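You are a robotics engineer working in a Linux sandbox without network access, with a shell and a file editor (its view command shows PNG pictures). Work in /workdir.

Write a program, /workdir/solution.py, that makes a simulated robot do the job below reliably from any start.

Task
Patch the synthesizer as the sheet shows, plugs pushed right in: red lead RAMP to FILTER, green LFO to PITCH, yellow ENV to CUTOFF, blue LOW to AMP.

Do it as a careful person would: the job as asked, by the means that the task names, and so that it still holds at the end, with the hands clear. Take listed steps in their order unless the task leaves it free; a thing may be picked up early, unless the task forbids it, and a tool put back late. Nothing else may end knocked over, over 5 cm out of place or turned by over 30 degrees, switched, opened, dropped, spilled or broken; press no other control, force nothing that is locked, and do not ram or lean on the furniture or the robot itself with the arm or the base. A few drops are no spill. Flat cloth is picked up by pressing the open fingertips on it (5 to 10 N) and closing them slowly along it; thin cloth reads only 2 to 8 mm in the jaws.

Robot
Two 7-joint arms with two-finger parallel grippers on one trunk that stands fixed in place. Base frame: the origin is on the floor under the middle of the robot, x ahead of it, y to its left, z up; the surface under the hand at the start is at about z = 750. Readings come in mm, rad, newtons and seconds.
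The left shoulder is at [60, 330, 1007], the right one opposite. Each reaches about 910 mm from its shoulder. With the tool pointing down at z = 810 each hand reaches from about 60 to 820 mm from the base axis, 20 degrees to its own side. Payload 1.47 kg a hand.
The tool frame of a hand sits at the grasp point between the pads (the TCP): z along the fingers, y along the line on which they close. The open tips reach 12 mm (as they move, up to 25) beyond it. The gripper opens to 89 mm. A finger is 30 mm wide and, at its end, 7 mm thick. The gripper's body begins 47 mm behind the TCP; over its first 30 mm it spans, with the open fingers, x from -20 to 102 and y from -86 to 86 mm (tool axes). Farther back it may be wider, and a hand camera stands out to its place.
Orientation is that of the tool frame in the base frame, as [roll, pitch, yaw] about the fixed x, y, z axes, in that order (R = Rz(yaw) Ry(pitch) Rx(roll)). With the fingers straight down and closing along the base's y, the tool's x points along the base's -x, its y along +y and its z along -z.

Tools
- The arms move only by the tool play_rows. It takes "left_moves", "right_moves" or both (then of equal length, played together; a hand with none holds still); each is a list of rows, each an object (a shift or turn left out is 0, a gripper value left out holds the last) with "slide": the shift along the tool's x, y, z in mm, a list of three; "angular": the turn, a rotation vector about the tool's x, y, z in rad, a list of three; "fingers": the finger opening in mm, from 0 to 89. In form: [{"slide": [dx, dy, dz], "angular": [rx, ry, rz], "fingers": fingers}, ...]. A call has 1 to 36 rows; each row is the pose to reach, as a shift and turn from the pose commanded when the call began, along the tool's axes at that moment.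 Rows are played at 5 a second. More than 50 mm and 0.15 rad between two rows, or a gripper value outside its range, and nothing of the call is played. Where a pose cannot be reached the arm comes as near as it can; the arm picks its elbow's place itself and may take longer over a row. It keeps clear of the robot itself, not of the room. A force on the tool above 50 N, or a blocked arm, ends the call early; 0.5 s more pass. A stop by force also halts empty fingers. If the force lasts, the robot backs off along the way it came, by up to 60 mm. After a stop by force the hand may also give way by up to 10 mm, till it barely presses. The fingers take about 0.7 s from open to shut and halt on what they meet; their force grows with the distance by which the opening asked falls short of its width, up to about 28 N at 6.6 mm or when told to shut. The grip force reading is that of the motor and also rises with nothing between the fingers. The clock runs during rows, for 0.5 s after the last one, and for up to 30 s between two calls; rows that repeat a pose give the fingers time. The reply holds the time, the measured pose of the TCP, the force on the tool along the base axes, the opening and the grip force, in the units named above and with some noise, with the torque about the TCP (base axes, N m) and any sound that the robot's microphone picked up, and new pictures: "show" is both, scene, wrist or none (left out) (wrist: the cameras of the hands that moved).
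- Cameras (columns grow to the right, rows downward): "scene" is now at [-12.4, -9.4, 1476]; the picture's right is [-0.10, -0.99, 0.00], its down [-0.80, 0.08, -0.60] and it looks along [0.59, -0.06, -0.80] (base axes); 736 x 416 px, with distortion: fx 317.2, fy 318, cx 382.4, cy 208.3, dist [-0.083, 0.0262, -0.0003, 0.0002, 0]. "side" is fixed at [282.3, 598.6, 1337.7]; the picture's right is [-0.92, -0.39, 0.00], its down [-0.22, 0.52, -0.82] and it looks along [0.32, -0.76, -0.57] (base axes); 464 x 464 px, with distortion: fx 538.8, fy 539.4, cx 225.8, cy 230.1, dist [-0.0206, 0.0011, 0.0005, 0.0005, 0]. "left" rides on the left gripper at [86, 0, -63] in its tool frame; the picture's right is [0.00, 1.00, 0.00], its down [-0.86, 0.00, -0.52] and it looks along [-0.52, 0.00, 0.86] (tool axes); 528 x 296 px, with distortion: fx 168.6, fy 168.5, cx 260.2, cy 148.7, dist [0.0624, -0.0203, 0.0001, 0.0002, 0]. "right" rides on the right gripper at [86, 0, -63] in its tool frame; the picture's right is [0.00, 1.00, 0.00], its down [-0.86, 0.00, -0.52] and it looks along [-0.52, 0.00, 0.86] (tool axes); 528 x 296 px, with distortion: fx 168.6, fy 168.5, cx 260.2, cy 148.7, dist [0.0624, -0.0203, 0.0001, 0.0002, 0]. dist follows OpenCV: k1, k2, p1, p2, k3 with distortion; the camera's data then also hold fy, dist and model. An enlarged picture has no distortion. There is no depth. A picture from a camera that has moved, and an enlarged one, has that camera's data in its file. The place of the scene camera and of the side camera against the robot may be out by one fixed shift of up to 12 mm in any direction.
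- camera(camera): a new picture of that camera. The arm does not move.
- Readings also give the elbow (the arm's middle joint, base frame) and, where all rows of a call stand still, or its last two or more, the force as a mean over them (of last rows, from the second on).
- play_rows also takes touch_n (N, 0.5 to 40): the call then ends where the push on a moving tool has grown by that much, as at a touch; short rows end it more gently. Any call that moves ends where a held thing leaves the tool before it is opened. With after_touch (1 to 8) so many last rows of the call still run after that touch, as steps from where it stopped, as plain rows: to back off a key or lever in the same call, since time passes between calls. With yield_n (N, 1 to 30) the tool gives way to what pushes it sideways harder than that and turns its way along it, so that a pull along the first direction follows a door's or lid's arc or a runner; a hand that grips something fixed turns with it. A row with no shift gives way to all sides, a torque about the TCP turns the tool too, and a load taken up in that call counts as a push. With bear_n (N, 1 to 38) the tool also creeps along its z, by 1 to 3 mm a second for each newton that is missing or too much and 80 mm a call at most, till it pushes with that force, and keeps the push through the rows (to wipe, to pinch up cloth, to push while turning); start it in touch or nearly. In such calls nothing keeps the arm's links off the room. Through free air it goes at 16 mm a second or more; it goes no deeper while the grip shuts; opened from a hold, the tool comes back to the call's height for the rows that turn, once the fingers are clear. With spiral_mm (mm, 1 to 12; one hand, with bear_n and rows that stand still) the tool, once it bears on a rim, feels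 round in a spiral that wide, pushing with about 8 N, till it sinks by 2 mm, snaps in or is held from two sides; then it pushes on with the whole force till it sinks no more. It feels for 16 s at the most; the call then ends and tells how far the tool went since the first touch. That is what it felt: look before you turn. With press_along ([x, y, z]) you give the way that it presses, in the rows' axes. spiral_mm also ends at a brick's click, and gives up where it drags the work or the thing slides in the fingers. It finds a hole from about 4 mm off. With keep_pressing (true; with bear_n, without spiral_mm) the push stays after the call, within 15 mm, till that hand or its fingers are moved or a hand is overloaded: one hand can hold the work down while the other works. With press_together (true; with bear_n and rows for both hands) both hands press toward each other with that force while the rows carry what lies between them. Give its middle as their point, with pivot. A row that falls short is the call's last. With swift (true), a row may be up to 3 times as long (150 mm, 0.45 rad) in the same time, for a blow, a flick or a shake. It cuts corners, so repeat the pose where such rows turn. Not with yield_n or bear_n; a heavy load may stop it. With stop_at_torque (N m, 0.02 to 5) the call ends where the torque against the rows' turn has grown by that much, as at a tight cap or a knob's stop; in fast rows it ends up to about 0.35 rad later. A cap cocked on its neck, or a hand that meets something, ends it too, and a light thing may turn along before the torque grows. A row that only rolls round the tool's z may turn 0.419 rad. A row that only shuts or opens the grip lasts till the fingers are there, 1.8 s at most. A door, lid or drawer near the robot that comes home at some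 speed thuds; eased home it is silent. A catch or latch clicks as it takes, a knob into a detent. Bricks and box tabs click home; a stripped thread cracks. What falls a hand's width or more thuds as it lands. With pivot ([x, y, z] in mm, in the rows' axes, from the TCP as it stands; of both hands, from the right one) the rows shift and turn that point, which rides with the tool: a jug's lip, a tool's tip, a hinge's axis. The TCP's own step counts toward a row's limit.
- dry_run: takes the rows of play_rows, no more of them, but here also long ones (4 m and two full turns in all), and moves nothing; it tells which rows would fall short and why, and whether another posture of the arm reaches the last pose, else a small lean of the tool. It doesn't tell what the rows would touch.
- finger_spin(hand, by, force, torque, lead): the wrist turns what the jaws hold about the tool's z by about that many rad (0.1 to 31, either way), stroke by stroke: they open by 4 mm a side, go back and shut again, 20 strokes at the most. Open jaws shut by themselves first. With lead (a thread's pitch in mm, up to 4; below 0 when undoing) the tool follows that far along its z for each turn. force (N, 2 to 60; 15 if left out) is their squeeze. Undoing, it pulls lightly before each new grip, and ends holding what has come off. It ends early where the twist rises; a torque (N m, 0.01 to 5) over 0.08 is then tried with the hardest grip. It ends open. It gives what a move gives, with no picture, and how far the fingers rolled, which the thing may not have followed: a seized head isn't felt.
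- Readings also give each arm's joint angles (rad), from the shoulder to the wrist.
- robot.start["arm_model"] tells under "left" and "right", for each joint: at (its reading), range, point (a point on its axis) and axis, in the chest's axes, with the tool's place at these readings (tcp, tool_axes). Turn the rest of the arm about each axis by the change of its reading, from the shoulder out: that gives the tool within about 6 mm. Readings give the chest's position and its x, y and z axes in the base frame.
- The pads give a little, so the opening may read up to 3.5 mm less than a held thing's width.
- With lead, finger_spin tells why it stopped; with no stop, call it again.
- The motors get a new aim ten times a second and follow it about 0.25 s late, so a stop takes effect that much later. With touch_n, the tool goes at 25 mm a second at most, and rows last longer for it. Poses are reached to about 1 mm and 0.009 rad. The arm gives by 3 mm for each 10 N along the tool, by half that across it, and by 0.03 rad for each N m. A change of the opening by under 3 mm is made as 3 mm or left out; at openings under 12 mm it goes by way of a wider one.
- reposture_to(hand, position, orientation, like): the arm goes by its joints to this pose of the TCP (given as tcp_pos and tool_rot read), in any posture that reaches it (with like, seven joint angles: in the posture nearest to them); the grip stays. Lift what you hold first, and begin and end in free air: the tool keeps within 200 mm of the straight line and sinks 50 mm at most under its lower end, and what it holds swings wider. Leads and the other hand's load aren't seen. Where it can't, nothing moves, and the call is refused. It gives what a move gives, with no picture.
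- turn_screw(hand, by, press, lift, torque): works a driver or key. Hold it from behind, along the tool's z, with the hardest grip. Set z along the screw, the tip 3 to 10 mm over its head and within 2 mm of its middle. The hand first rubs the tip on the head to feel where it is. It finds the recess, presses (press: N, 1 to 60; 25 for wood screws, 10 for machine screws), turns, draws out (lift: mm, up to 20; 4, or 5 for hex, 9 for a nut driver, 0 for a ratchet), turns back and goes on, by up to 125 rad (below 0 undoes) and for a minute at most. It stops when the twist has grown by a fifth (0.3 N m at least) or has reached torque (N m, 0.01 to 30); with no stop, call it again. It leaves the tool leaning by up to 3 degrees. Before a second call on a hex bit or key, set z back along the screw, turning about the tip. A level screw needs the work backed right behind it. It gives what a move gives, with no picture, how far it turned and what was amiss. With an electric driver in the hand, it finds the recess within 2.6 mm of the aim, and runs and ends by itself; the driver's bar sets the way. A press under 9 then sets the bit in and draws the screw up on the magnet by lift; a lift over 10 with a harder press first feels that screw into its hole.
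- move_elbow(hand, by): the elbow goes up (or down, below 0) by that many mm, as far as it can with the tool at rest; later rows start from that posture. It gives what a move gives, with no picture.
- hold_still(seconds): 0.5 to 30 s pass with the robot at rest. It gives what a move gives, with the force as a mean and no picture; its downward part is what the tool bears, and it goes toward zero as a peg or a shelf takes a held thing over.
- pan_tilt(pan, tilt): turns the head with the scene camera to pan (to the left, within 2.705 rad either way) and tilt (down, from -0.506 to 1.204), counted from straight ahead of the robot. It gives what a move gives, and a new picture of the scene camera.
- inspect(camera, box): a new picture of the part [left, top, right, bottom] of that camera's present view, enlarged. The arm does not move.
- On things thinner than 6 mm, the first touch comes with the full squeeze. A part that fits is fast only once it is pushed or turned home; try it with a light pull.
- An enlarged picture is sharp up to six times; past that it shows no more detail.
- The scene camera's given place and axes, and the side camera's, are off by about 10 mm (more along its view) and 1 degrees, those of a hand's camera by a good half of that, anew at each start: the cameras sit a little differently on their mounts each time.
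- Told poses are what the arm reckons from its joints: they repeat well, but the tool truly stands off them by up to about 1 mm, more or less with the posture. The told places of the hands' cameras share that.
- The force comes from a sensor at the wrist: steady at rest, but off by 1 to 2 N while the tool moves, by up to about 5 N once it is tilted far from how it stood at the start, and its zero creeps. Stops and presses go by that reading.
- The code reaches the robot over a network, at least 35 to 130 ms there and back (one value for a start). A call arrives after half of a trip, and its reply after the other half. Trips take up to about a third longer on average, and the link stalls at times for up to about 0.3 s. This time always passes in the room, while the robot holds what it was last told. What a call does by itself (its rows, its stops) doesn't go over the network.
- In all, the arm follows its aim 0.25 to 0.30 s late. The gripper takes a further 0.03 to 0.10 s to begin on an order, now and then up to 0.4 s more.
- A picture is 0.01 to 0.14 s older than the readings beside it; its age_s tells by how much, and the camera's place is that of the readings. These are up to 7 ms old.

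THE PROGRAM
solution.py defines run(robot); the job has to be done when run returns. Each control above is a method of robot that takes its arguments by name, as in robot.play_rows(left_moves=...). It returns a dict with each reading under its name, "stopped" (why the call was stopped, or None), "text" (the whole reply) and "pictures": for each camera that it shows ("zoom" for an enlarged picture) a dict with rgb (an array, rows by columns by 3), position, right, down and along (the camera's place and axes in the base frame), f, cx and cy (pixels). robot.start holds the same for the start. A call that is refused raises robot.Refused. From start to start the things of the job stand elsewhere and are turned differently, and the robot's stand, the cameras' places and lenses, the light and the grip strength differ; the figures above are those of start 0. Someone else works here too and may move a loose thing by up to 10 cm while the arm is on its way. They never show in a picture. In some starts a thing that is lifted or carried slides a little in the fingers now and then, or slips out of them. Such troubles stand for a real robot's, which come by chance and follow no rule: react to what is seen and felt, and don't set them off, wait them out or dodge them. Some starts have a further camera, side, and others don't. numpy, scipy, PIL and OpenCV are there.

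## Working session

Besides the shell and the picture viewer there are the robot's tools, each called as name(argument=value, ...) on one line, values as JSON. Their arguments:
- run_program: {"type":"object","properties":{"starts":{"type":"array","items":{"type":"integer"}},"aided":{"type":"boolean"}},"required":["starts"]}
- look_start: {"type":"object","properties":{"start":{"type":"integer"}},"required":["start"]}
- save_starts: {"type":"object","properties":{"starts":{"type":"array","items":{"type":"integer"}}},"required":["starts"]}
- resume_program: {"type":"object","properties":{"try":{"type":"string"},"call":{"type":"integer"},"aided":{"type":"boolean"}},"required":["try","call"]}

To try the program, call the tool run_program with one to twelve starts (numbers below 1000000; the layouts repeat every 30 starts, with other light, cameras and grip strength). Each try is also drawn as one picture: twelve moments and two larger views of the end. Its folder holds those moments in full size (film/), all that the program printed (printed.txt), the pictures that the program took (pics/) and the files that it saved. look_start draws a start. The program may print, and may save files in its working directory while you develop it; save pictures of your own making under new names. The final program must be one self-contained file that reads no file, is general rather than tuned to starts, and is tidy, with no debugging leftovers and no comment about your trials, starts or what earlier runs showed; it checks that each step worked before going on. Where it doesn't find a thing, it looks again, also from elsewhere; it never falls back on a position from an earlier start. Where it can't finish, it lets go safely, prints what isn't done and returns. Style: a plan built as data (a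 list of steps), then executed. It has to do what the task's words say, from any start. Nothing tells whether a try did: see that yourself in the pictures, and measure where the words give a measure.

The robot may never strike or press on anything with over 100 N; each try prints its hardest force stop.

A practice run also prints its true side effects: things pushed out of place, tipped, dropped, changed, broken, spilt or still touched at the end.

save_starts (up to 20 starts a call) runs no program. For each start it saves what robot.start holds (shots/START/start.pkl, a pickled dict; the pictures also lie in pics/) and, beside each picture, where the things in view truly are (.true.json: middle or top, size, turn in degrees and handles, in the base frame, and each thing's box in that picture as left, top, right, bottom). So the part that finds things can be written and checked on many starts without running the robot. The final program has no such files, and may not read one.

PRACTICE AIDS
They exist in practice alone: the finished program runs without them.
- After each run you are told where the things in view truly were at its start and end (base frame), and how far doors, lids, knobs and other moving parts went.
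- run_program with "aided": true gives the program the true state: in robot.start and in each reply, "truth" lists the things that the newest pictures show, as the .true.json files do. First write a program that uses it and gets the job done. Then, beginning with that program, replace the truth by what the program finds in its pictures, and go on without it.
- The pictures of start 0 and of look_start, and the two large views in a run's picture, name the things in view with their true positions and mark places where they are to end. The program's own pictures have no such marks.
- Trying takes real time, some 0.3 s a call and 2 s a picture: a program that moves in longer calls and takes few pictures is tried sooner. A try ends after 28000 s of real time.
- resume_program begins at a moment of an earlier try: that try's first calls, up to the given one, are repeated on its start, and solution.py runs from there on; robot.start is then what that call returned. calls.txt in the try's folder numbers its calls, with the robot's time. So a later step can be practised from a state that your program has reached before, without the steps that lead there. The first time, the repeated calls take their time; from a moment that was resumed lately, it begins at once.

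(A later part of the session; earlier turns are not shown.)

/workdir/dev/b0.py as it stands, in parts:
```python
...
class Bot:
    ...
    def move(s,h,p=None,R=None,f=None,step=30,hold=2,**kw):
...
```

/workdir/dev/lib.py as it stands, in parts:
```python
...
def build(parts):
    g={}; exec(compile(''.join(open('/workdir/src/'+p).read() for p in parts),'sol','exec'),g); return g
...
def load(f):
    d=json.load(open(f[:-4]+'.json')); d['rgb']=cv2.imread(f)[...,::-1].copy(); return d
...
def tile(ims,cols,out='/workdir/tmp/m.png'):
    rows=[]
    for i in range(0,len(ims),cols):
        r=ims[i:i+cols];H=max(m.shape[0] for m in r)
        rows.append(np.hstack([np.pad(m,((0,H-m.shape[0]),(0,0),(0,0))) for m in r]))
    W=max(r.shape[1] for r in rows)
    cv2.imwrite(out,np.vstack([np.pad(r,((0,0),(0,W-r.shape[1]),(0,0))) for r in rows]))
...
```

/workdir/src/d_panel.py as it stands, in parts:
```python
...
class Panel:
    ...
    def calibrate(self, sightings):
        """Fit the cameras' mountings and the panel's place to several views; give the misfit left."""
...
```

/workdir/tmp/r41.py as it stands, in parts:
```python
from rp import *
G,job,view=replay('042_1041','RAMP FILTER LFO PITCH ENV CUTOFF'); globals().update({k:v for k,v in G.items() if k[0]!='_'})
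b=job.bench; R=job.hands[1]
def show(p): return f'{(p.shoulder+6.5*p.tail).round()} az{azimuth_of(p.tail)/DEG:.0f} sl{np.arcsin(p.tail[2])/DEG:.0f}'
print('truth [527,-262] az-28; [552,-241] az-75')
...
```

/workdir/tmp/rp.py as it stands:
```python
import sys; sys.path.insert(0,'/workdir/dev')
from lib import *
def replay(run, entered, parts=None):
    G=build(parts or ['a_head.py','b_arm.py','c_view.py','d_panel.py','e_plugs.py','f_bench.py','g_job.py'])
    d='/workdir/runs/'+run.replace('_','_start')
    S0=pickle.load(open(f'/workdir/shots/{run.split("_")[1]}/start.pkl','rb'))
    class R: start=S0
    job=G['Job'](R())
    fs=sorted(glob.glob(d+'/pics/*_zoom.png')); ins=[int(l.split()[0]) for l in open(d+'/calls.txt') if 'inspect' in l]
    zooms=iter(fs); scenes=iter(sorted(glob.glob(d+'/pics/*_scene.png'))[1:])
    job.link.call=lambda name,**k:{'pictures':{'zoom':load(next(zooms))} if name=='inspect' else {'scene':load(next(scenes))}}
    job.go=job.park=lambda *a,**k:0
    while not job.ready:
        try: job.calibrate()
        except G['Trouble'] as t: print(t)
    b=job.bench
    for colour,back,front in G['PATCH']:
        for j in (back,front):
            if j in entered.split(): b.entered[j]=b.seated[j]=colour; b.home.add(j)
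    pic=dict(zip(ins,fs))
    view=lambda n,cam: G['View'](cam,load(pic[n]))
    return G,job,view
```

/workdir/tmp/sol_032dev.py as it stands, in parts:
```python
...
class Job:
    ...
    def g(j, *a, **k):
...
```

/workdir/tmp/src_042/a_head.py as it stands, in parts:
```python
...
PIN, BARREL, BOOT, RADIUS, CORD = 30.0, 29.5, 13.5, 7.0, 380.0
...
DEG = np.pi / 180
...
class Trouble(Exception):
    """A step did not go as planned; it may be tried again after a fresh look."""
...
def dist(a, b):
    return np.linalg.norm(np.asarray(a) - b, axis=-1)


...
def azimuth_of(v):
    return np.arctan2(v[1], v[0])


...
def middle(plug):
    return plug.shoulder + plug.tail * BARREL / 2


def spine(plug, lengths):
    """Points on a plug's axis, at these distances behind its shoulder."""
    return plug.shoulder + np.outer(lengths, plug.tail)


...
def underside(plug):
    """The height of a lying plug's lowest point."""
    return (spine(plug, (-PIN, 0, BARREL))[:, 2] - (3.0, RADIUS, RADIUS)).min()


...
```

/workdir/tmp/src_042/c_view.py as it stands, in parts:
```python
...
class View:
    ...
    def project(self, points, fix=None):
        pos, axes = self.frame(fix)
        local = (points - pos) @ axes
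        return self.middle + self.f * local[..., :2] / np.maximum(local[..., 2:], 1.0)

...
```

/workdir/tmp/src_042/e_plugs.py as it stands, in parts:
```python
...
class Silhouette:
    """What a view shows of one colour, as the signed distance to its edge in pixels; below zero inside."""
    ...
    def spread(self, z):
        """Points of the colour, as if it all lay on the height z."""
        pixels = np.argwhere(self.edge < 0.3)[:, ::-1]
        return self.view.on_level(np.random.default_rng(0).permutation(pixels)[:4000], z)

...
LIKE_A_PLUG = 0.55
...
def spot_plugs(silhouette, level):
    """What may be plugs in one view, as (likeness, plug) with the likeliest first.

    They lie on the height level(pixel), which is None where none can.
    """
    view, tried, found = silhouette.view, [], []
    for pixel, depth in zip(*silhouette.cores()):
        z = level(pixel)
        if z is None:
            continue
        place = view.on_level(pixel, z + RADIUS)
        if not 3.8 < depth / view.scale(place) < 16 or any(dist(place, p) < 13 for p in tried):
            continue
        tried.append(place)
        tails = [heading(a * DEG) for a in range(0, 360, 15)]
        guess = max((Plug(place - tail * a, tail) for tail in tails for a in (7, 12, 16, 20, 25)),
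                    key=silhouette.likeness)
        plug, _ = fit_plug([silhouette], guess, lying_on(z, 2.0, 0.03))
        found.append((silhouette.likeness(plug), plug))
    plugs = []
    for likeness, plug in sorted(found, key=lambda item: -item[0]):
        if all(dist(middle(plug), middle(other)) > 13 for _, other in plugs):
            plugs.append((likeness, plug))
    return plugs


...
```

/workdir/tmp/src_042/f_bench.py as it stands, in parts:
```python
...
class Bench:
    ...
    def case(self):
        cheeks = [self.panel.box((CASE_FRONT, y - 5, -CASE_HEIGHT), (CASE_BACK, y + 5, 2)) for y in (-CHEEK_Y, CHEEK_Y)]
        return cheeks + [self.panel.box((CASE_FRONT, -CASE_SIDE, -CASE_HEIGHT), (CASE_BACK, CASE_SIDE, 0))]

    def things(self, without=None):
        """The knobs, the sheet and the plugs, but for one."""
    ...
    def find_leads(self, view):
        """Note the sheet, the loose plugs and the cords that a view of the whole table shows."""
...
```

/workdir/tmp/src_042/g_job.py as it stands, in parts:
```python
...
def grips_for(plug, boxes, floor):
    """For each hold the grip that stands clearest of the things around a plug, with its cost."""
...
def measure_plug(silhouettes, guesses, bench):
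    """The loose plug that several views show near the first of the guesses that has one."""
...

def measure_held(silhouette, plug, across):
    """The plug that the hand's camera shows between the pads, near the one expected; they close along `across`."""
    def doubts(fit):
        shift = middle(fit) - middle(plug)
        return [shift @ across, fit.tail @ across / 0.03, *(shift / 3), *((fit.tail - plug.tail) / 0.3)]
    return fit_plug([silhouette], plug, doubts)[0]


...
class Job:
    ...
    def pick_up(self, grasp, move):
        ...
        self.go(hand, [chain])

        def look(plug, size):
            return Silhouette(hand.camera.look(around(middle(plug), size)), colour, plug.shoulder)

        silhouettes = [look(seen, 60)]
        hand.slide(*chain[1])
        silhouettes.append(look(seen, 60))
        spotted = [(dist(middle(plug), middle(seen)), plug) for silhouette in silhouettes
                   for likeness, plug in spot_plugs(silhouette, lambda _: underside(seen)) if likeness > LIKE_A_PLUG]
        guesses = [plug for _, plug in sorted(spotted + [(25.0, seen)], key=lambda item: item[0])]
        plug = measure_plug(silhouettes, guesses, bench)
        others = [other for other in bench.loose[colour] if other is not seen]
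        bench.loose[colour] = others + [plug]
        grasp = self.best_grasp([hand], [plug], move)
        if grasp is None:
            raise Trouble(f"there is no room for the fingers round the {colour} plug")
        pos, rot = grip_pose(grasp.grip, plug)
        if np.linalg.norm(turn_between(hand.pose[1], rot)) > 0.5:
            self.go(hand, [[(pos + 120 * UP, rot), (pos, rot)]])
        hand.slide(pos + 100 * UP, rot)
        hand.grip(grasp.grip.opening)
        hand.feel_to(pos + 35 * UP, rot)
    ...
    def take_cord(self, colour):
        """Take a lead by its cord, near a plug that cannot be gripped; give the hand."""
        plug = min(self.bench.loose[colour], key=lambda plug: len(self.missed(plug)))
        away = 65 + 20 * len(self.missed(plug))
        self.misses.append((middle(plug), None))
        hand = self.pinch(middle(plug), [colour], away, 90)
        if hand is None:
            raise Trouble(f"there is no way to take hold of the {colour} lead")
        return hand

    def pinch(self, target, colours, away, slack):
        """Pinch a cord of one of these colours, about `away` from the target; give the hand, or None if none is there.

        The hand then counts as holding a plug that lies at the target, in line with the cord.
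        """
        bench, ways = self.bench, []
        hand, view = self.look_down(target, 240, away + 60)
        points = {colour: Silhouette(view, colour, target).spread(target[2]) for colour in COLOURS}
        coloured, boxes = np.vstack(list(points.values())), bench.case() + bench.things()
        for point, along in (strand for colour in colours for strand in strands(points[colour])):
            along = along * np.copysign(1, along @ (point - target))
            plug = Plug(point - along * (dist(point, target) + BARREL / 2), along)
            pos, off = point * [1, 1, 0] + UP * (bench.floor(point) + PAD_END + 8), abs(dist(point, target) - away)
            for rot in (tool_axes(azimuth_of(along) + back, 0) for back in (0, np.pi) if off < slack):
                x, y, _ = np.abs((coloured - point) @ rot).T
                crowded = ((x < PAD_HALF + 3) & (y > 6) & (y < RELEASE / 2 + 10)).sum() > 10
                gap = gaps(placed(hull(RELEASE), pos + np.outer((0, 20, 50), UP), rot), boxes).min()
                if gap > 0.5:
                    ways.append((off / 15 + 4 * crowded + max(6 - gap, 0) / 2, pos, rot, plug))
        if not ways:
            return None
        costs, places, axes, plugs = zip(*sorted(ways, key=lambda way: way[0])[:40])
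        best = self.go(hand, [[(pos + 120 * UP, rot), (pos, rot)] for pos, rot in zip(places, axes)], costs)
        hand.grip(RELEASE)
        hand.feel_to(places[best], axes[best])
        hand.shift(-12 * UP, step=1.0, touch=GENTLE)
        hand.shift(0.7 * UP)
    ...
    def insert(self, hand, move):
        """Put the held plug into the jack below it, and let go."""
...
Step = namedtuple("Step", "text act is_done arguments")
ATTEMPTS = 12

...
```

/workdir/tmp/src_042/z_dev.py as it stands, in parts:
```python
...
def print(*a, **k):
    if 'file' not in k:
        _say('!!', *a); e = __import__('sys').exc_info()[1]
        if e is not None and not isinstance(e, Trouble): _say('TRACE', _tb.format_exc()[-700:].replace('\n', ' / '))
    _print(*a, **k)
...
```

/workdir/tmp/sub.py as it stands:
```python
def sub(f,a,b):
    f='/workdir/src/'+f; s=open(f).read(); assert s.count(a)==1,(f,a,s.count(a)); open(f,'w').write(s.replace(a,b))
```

```bash
cd /workdir/tmp; cat > calreg.py <<'EOF'
import sys,os; os.environ['OMP_NUM_THREADS']='1'; os.environ['OPENBLAS_NUM_THREADS']='1'; sys.path.insert(0,'/workdir/dev')
from lib import *
from multiprocessing import Pool
cv2.setNumThreads(1)
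S0=pickle.load(open('/workdir/shots/1041/start.pkl','rb'))
def work(d):
    out=d.split('/')[-1]
    for pre in ('../tmp/src_042/',''):
        G=build([pre+p for p in ['a_head.py','b_arm.py','c_view.py','d_panel.py','e_plugs.py','f_bench.py','g_job.py']])
        class R: start=S0
        job=G['Job'](R()); log=[]
        c=G['Panel'].calibrate
        def cal(p,S):
            e=c(p,S); log.append((round(e,2),[len(s[1]) for s in S])); return e
        G['Panel'].calibrate=cal
        zooms=iter(sorted(glob.glob(d+'/pics/*_zoom.png'))); scenes=iter(sorted(glob.glob(d+'/pics/*_scene.png'))[1:])
        job.link.call=lambda name,**k:{'pictures':{'zoom':load(next(zooms))} if name=='inspect' else {'scene':load(next(scenes))}}
        job.go=job.park=lambda *a,**k:0
        try: job.calibrate(); p=job.bench.panel; out+=f' | {"".join(format(n,"x") for n in log[0][1]):7} e{log[-1][0]:.2f} {np.round(p.pose*[1,1,57.3],1)} {p.z:.1f}'
        except Exception as t: out+=f' | FAIL {str(t)[:30]}'
    print(out,flush=True)
if __name__=='__main__':
    with Pool(2) as p: p.map(work,[r for r in sorted(glob.glob('/workdir/runs/0*')) if r.split('/')[-1][:3] in sys.argv[1:]],1)
EOF
timeout 570 python3 calreg.py 035 036 041 042 | sed 's/  */ /g'
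```

```text
035_start1026 | a996898 e0.68 [608. 9.3 -1.3] 806.8 | a996898 e0.68 [607.9 9.3 -1.3] 806.8
035_start1027 | a888888 e0.90 [569.5 -22.2 2.8] 807.2 | a888888 e0.97 [569.3 -22.3 2.7] 807.1
035_start1028 | a889687 e0.97 [531.1 -75.6 2.4] 807.3 | a8999a8 e0.96 [530.9 -75.7 2.5] 807.2
035_start1029 | a888698 e0.89 [596.5 74.7 -2.7] 807.5 | a889899 e0.89 [596.4 74.7 -2.6] 807.5
035_start1031 | a9a7898 e1.16 [625.3 -34.4 -3.1] 806.5 | a997898 e1.17 [625.2 -34.5 -3.1] 806.4
035_start1030 | a989999 e1.96 [575.3 -25.7 -2. ] 806.5 | a989999 e1.96 [575.2 -25.8 -2. ] 806.5
035_start1033 | a888886 e0.92 [503.7 -80.8 2.2] 806.6 | a888886 e0.91 [503.6 -80.9 2.2] 806.5
035_start1032 | aa98879 e1.11 [554. -71.7 -3.3] 806.2 | aa99879 e1.11 [554. -71.8 -3.3] 806.2
035_start1034 | 8889889 e1.14 [612.5 27.2 0.3] 807.5 | 7889889 e1.14 [612.4 27.2 0.4] 807.5
035_start1035 | a8a99a9 e0.78 [674.7 -81.7 -1.8] 806.5 | a8999a9 e0.78 [674.6 -81.7 -1.8] 806.5
035_start1036 | a9988a9 e1.72 [631.6 -26.9 8.4] 805.1 | a9988a9 e1.72 [631.6 -26.9 8.4] 805.1
035_start1037 | a988889 e1.20 [683.5 -75.7 1. ] 806.1 | a988889 e1.20 [683.5 -75.7 1. ] 806.1
036_start223 | a999899 e0.88 [502.9 -80.5 2.4] 805.9 | a999899 e0.88 [502.8 -80.5 2.4] 805.9
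036_start229 | a98999a e1.53 [537.8 -80.9 -8.6] 807.7 | a98999a e1.55 [537.8 -81. -8.6] 807.7
036_start230 | a887789 e0.98 [531.8 -40.1 -0.8] 805.7 | a887889 e0.97 [531.7 -40.1 -0.8] 805.7
036_start232 | a9888a9 e1.08 [541.5 -24.6 -4.3] 806.2 | a988899 e1.05 [541.4 -24.7 -4.3] 806.1
036_start233 | a9999a9 e0.77 [ 617.5 -135.4 -2.2] 806.1 | a9999a9 e0.76 [ 617.5 -135.5 -2.2] 806.1
036_start240 | a8a99a9 e1.22 [524.8 -91.2 0.4] 806.5 | a8a99a9 e1.20 [524.7 -91.3 0.4] 806.5
036_start244 | a8a99a8 e1.27 [548.8 20.4 -6.5] 807.6 | a8a99a8 e1.26 [548.7 20.3 -6.5] 807.5
036_start241 | a9898a9 e1.08 [ 538.5 -138.6 1.8] 806.0 | a98a8a9 e1.05 [ 538.5 -138.7 1.8] 805.9
036_start248 | a8899a8 e1.12 [531. -75.9 2.4] 807.5 | a889798 e1.12 [530.9 -76. 2.4] 807.5
036_start249 | a989899 e1.11 [596.7 75.4 -2.6] 807.2 | a989889 e1.11 [596.8 75.4 -2.5] 807.2
036_start252 | aa88a88 e1.26 [553.5 -72.3 -3.3] 806.0 | aa88a89 e1.28 [553.5 -72.4 -3.2] 806.0
036_start253 | a989989 e1.40 [503.6 -80.3 2.7] 805.3 | a989989 e1.40 [503.6 -80.4 2.7] 805.3
041_start271 | a989989 e0.73 [ 539.3 -138.3 1.9] 806.4 | a989989 e0.73 [ 539.2 -138.4 1.9] 806.4
041_start272 | a898688 e1.05 [609.7 21. -0.9] 807.3 | a898588 e1.03 [609.6 20.9 -0.9] 807.3
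041_start279 | a798788 e0.53 [596.5 75.8 -2.6] 806.0 | a898889 e0.53 [596.5 75.8 -2.6] 806.0
041_start283 | a989999 e1.38 [503.1 -81.8 2.5] 805.2 | a989989 e1.37 [503.1 -81.9 2.5] 805.2
041_start287 | a989999 e0.66 [683.5 -75. 1. ] 806.8 | a989999 e0.67 [683.5 -75.1 1. ] 806.8
041_start285 | aa8a998 e0.77 [675. -80.7 -2.1] 806.1 | aa8a998 e0.78 [674.9 -80.8 -2.1] 806.1
041_start293 | a988789 e1.41 [ 617.4 -135.3 -2.3] 807.2 | a98a789 e1.43 [ 617.4 -135.4 -2.3] 807.2
041_start290 | a989799 e0.64 [531.5 -40.8 -0.7] 806.9 | a989999 e0.63 [531.4 -40.9 -0.7] 806.9
041_start294 | a8aa999 e0.69 [ 587.7 -121.4 1.5] 807.0 | a8aa999 e0.68 [ 587.7 -121.5 1.5] 807.0
041_start296 | a889999 e1.56 [527.8 -22.8 -1. ] 805.8 | a999999 e1.58 [527.8 -23. -1. ] 805.8
041_start299 | aa89a99 e1.14 [686.7 -37.1 -4.5] 806.6 | aa89a99 e1.14 [686.7 -37.2 -4.5] 806.6
041_start300 | a799788 e1.11 [524.3 -91.8 0.6] 806.3 | a799787 e1.11 [524.3 -91.8 0.6] 806.3
042_start1039 | a8899a9 e0.91 [539.2 -80.2 -8.5] 807.1 | a8898a9 e0.91 [539.2 -80.3 -8.4] 807.1
042_start1038 | a889899 e1.04 [607.7 13.6 -1.6] 807.7 | a889899 e1.04 [607.7 13.6 -1.6] 807.7
042_start1040 | a988989 e1.39 [530.7 -40.8 -0.9] 806.4 | a988989 e1.38 [530.7 -40.9 -0.9] 806.4
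042_start1041 | a787889 e0.88 [651.5 21.1 -0.1] 805.8 | a887889 e0.88 [651.5 21. -0. ] 805.8
042_start1042 | a9899a9 e1.19 [541.7 -24.3 -4.3] 807.0 | a989889 e1.19 [541.6 -24.4 -4.3] 807.0
042_start1043 | a898997 e1.14 [ 617.1 -135. -2.1] 806.8 | a898997 e1.14 [ 617.1 -135. -2.1] 806.8
042_start1044 | a889899 e0.52 [ 589.5 -121.6 1.2] 807.2 | a889989 e0.52 [ 589.4 -121.6 1.3] 807.2
042_start1045 | a9a8899 e1.84 [633.3 64.8 -0.7] 805.5 | a9a888a e1.80 [633.3 64.8 -0.6] 805.6
042_start1047 | FAIL the panel was seen too seldom | a999989 e1.08 [560.1 -77.9 7.7] 806.1
042_start1046 | a889999 e0.61 [528.3 -22.7 -1.1] 805.9 | a989999 e0.60 [528.3 -22.8 -1.1] 805.9
042_start1048 | a887897 e0.64 [627.3 -36.5 1.6] 807.1 | a888898 e0.62 [627.2 -36.5 1.6] 807.1
042_start1049 | a9988a9 e1.28 [687. -35.7 -4. ] 805.5 | a9988a9 e1.27 [687. -35.8 -4. ] 805.5
```

```bash
cd /workdir/tmp; python3 - <<'EOF'
from sub import sub
sub('g_job.py','''        spotted = [(dist(middle(plug), middle(seen)), plug) for silhouette in silhouettes
                   for likeness, plug in spot_plugs(silhouette, lambda _: underside(seen)) if likeness > LIKE_A_PLUG]
        guesses = [plug for _, plug in sorted(spotted + [(25.0, seen)], key=lambda item: item[0])]
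        plug = measure_plug(silhouettes, guesses, bench)
        others = [other for other in bench.loose[colour] if other is not seen]
        bench.loose[colour] = others + [plug]
''','''        spotted = [plug for silhouette in silhouettes
                   for likeness, plug in spot_plugs(silhouette, lambda _: underside(seen)) if likeness > LIKE_A_PLUG]
        guesses = sorted(spotted + [seen], key=lambda plug: 25.0 if plug is seen else dist(middle(plug), middle(seen)))
        plug = measure_plug(silhouettes, guesses, bench)
        others = [other for other in bench.loose[colour] if other is not seen and apart(other, plug)]
        bench.loose[colour] = others + [plug] + ([] if move.tied else plug_beside(silhouettes, spotted, plug))
''')
sub('g_job.py','''def measure_held(''','''def plug_beside(silhouettes, spotted, plug):
    """The lead's other plug, in a list, if several views agree that it is among the spotted ones."""
    def likeness(other):
        return np.mean([silhouette.likeness(other) for silhouette in silhouettes])
    return sorted((other for other in spotted if apart(other, plug) and likeness(other) > LIKE_A_PLUG), key=likeness)[-1:]


def measure_held(''')
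sub('a_head.py','''def spine(plug, lengths):''','''def apart(plug, other):
    """Whether two sightings cannot be of the same plug."""
    return dist(middle(plug), middle(other)) > 2 * RADIUS - 1


def spine(plug, lengths):''')
sub('e_plugs.py','''if all(dist(middle(plug), middle(other)) > 13 for _, other in plugs):''','''if all(apart(plug, other) for _, other in plugs):''')
EOF
grep -n "def strands" -A8 ../src/e_plugs.py; awk 'length>120{print FILENAME": "FNR}' ../src/[a-g]_*.py
cat > r41b.py <<'EOF'
from rp import *
G,job,view=replay('042_1041','RAMP FILTER LFO PITCH ENV CUTOFF'); globals().update({k:v for k,v in G.items() if k[0]!='_'})
b=job.bench; R=job.hands[1]
def show(p): return f'{(p.shoulder+6.5*p.tail).round()} az{azimuth_of(p.tail)/DEG:.0f}'
for w,a,c,d in ((288,292,294,300),(306,310,312,316),(322,326,328,332),(338,342,344,348)):
    b.find_leads(view(w,job.scene)); seen=min(b.loose['blue'],key=lambda p:p.shoulder[0])
    S=[Silhouette(view(n,R.camera),'blue',seen.shoulder) for n in (a,c)]
    spotted=[p for s in S for l,p in spot_plugs(s,lambda _:underside(seen)) if l>LIKE_A_PLUG]
    for plug in spotted[:2]:
        plug=measure_plug(S,[plug]+spotted,b); bs=plug_beside(S,spotted,plug); b.loose['blue']=[plug]+bs
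        print(w,show(plug),[show(p) for p in bs],[(round(c,1),round(g.lean/DEG),g.start,g.opening) for c,g in grips_for(plug,b.case()+b.things(plug),b.panel.table-.5)])
ims=[]
for n in (358,366,374,382,390,398):
    v=view(n,R.camera); t=np.array([540,-255,757.]); pts=Silhouette(v,'blue',t).spread(757); im=v.rgb[...,::-1].copy(); im=cv2.resize(im,None,fx=2,fy=2)
    for point in pts[:300]:
        near=pts[dist(pts,point)<14]; s,ax=np.linalg.eigh(np.cov(near.T,bias=True)); s=np.sqrt(np.abs(s))
        if s[1]<3.4 and s[2]>6: cv2.circle(im,tuple((v.project(near.mean(0))*2).astype(int)),1,(0,255,0) if s[1]<2.2 else (0,255,255) if s[1]<2.9 else (0,0,255),-1)
    c=(v.project(t+[40,-20,0])*2).astype(int); ims.append(im[max(c[1]-170,0):c[1]+170,c[0]-170:c[0]+170])
tile(ims,3)
EOF
python3 r41b.py
```

```text
149:def strands(points):
150-    """The places where points of one colour form a single straight cord, each with the cord's direction."""
151-    for point in points[:300]:
152-        near = points[dist(points, point) < 14]
153-        spread, axes = np.linalg.eigh(np.cov(near.T, bias=True))
154-        if spread[1] < 2.2 ** 2 and spread[2] > 6.0 ** 2:
155-            yield near.mean(0), axes[:, 2]
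../src/g_job.py: 90
288 [ 548. -248.  757.] az-71 ['[ 537. -271.  759.] az-23'] [(np.float32(5.9), 0, -20.0, 20), (np.float32(5.9), 180, -20.0, 20)]
288 [ 548. -248.  757.] az-71 ['[ 537. -271.  759.] az-23'] [(np.float32(5.9), 0, -20.0, 20), (np.float32(5.9), 180, -20.0, 20)]
306 [ 525. -263.  758.] az-28 ['[ 550. -243.  756.] az-74'] [(np.float32(6.6), -25, 5.0, 28), (np.float32(7.6), 195, 5.0, 20), (np.float32(6.7), 0, -20.0, 20), (np.float32(6.7), 180, -20.0, 20)]
306 [ 550. -243.  757.] az-74 ['[ 524. -262.  757.] az-25'] [(np.float32(8.1), -25, 5.0, 20), (np.float32(6.0), 0, -20.0, 20), (np.float32(6.0), 180, -20.0, 20)]
322 [ 551. -242.  757.] az-75 ['[ 531. -264.  757.] az-30'] [(np.float32(7.7), -25, 5.0, 20), (np.float32(5.5), 0, -20.0, 28), (np.float32(5.5), 180, -20.0, 28)]
322 [ 551. -242.  757.] az-75 ['[ 531. -264.  757.] az-30'] [(np.float32(7.7), -25, 5.0, 20), (np.float32(5.5), 0, -20.0, 28), (np.float32(5.5), 180, -20.0, 28)]
338 [ 525. -261.  757.] az-27 ['[ 551. -240.  756.] az-75'] [(np.float32(6.4), -25, 5.0, 20), (np.float32(7.6), 195, 5.0, 20), (np.float32(6.0), 0, -20.0, 20), (np.float32(6.0), 180, -20.0, 20)]
338 [ 551. -240.  757.] az-75 ['[ 525. -261.  756.] az-26'] [(np.float32(7.6), -25, 5.0, 20), (np.float32(5.1), 0, -20.0, 20), (np.float32(5.1), 180, -20.0, 20)]
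```

View /workdir/tmp/m.png

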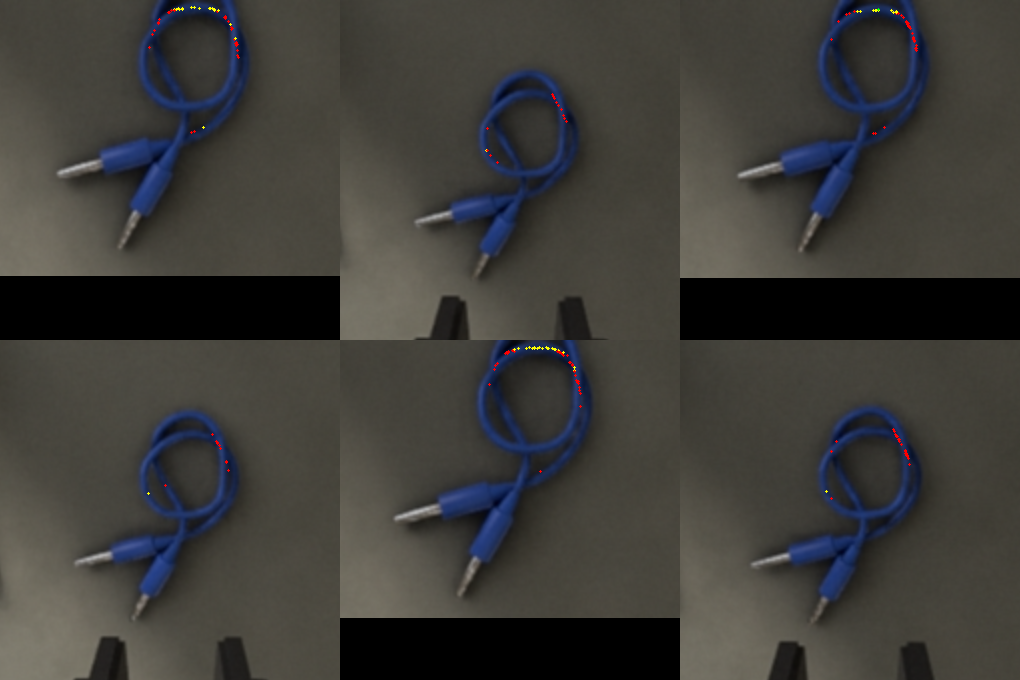

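```bash
cd /workdir/tmp; python3 - <<'EOF'
from sub import sub
sub('g_job.py','''    def likeness(other):
        return np.mean([silhouette.likeness(other) for silhouette in silhouettes])
    return sorted((other for other in spotted if apart(other, plug) and likeness(other) > LIKE_A_PLUG), key=likeness)[-1:]
''','''    def likeness(other):
        return np.mean([silhouette.likeness(other) for silhouette in silhouettes])

    likely = [other for other in spotted if apart(other, plug) and likeness(other) > LIKE_A_PLUG]
    return sorted(likely, key=likeness)[-1:]
''')
sub('e_plugs.py','''    """The places where points of one colour form a single straight cord, each with the cord's direction."""
    for point in points[:300]:
        near = points[dist(points, point) < 14]
        spread, axes = np.linalg.eigh(np.cov(near.T, bias=True))
        if spread[1] < 2.2 ** 2 and spread[2] > 6.0 ** 2:
            yield near.mean(0), axes[:, 2]
''','''    """The places where points of one colour form a cord, each with its direction and whether it is bent or doubled."""
    for point in points[:300]:
        near = points[dist(points, point) < 14]
        spread, axes = np.linalg.eigh(np.cov(near.T, bias=True))
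        if spread[1] < 3.4 ** 2 and spread[2] > 6.0 ** 2:
            yield near.mean(0), axes[:, 2], spread[1] > 2.2 ** 2
''')
sub('g_job.py','for point, along in (strand','for point, along, unclear in (strand')
sub('g_job.py','ways.append((off / 15 + 4 * crowded + max','ways.append((off / 15 + 4 * crowded + 6 * unclear + max')
sub('g_job.py','''        if hand is None:
            raise Trouble(f"there is no way to take hold of the {colour} lead")''','''        if hand is None:
            self.misses.clear()
            raise Trouble(f"there is no way to take hold of the {colour} lead")''')
sub('g_job.py','ATTEMPTS = 12','ATTEMPTS = 16')
EOF
cd ..; awk 'length>120{print FILENAME": "FNR}' src/[a-g]_*.py; cd tmp; python3 p.py 4 0.66 042_1043:135-235
```

```text
(no output)
```

View /workdir/tmp/m.png

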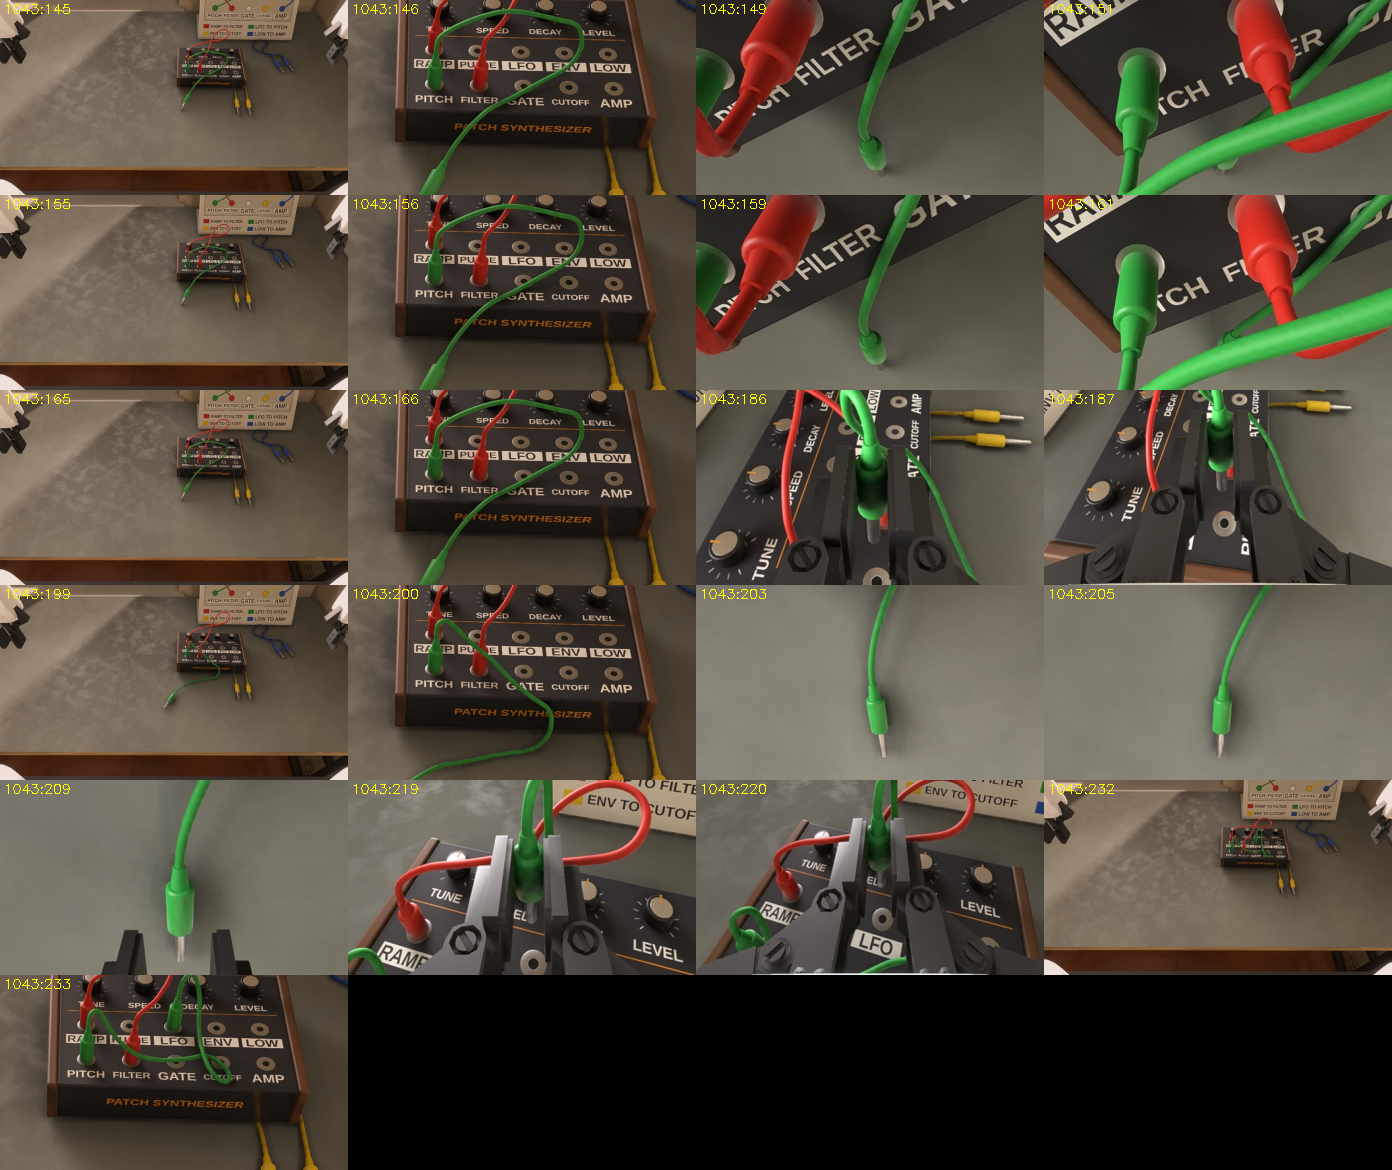

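```bash
cd /workdir; dev/mk.sh; timeout 500 python3 dev/mock.py 21 2>&1 | tail -5 | cut -c1-250; dev/mk.sh src/z_dev.py
```

```text
1841 solution.py
  ENV    r [425. -25.] 0 lean 9  c4.3 ~2.0 ~1.0 az 75 ~2.4 ~1.3
  AMP    r [ 734. -210.] 7 lean -12  c12.0 RELOC ~1.5 lay 18 ~0.9 ~0.7 ~0.9
  AMP    r [ 434. -126.] 18 lean 9  c4.0 ~1.7 lay 0 ~0.9 az 90 ~2.4 ~0.9
  LOW    r [425. -70.] 0 lean 9  c4.0 ~2.0 ~0.9 az 82 ~2.3
  !! The synthesizer is patched. 21s
1926 solution.py
```

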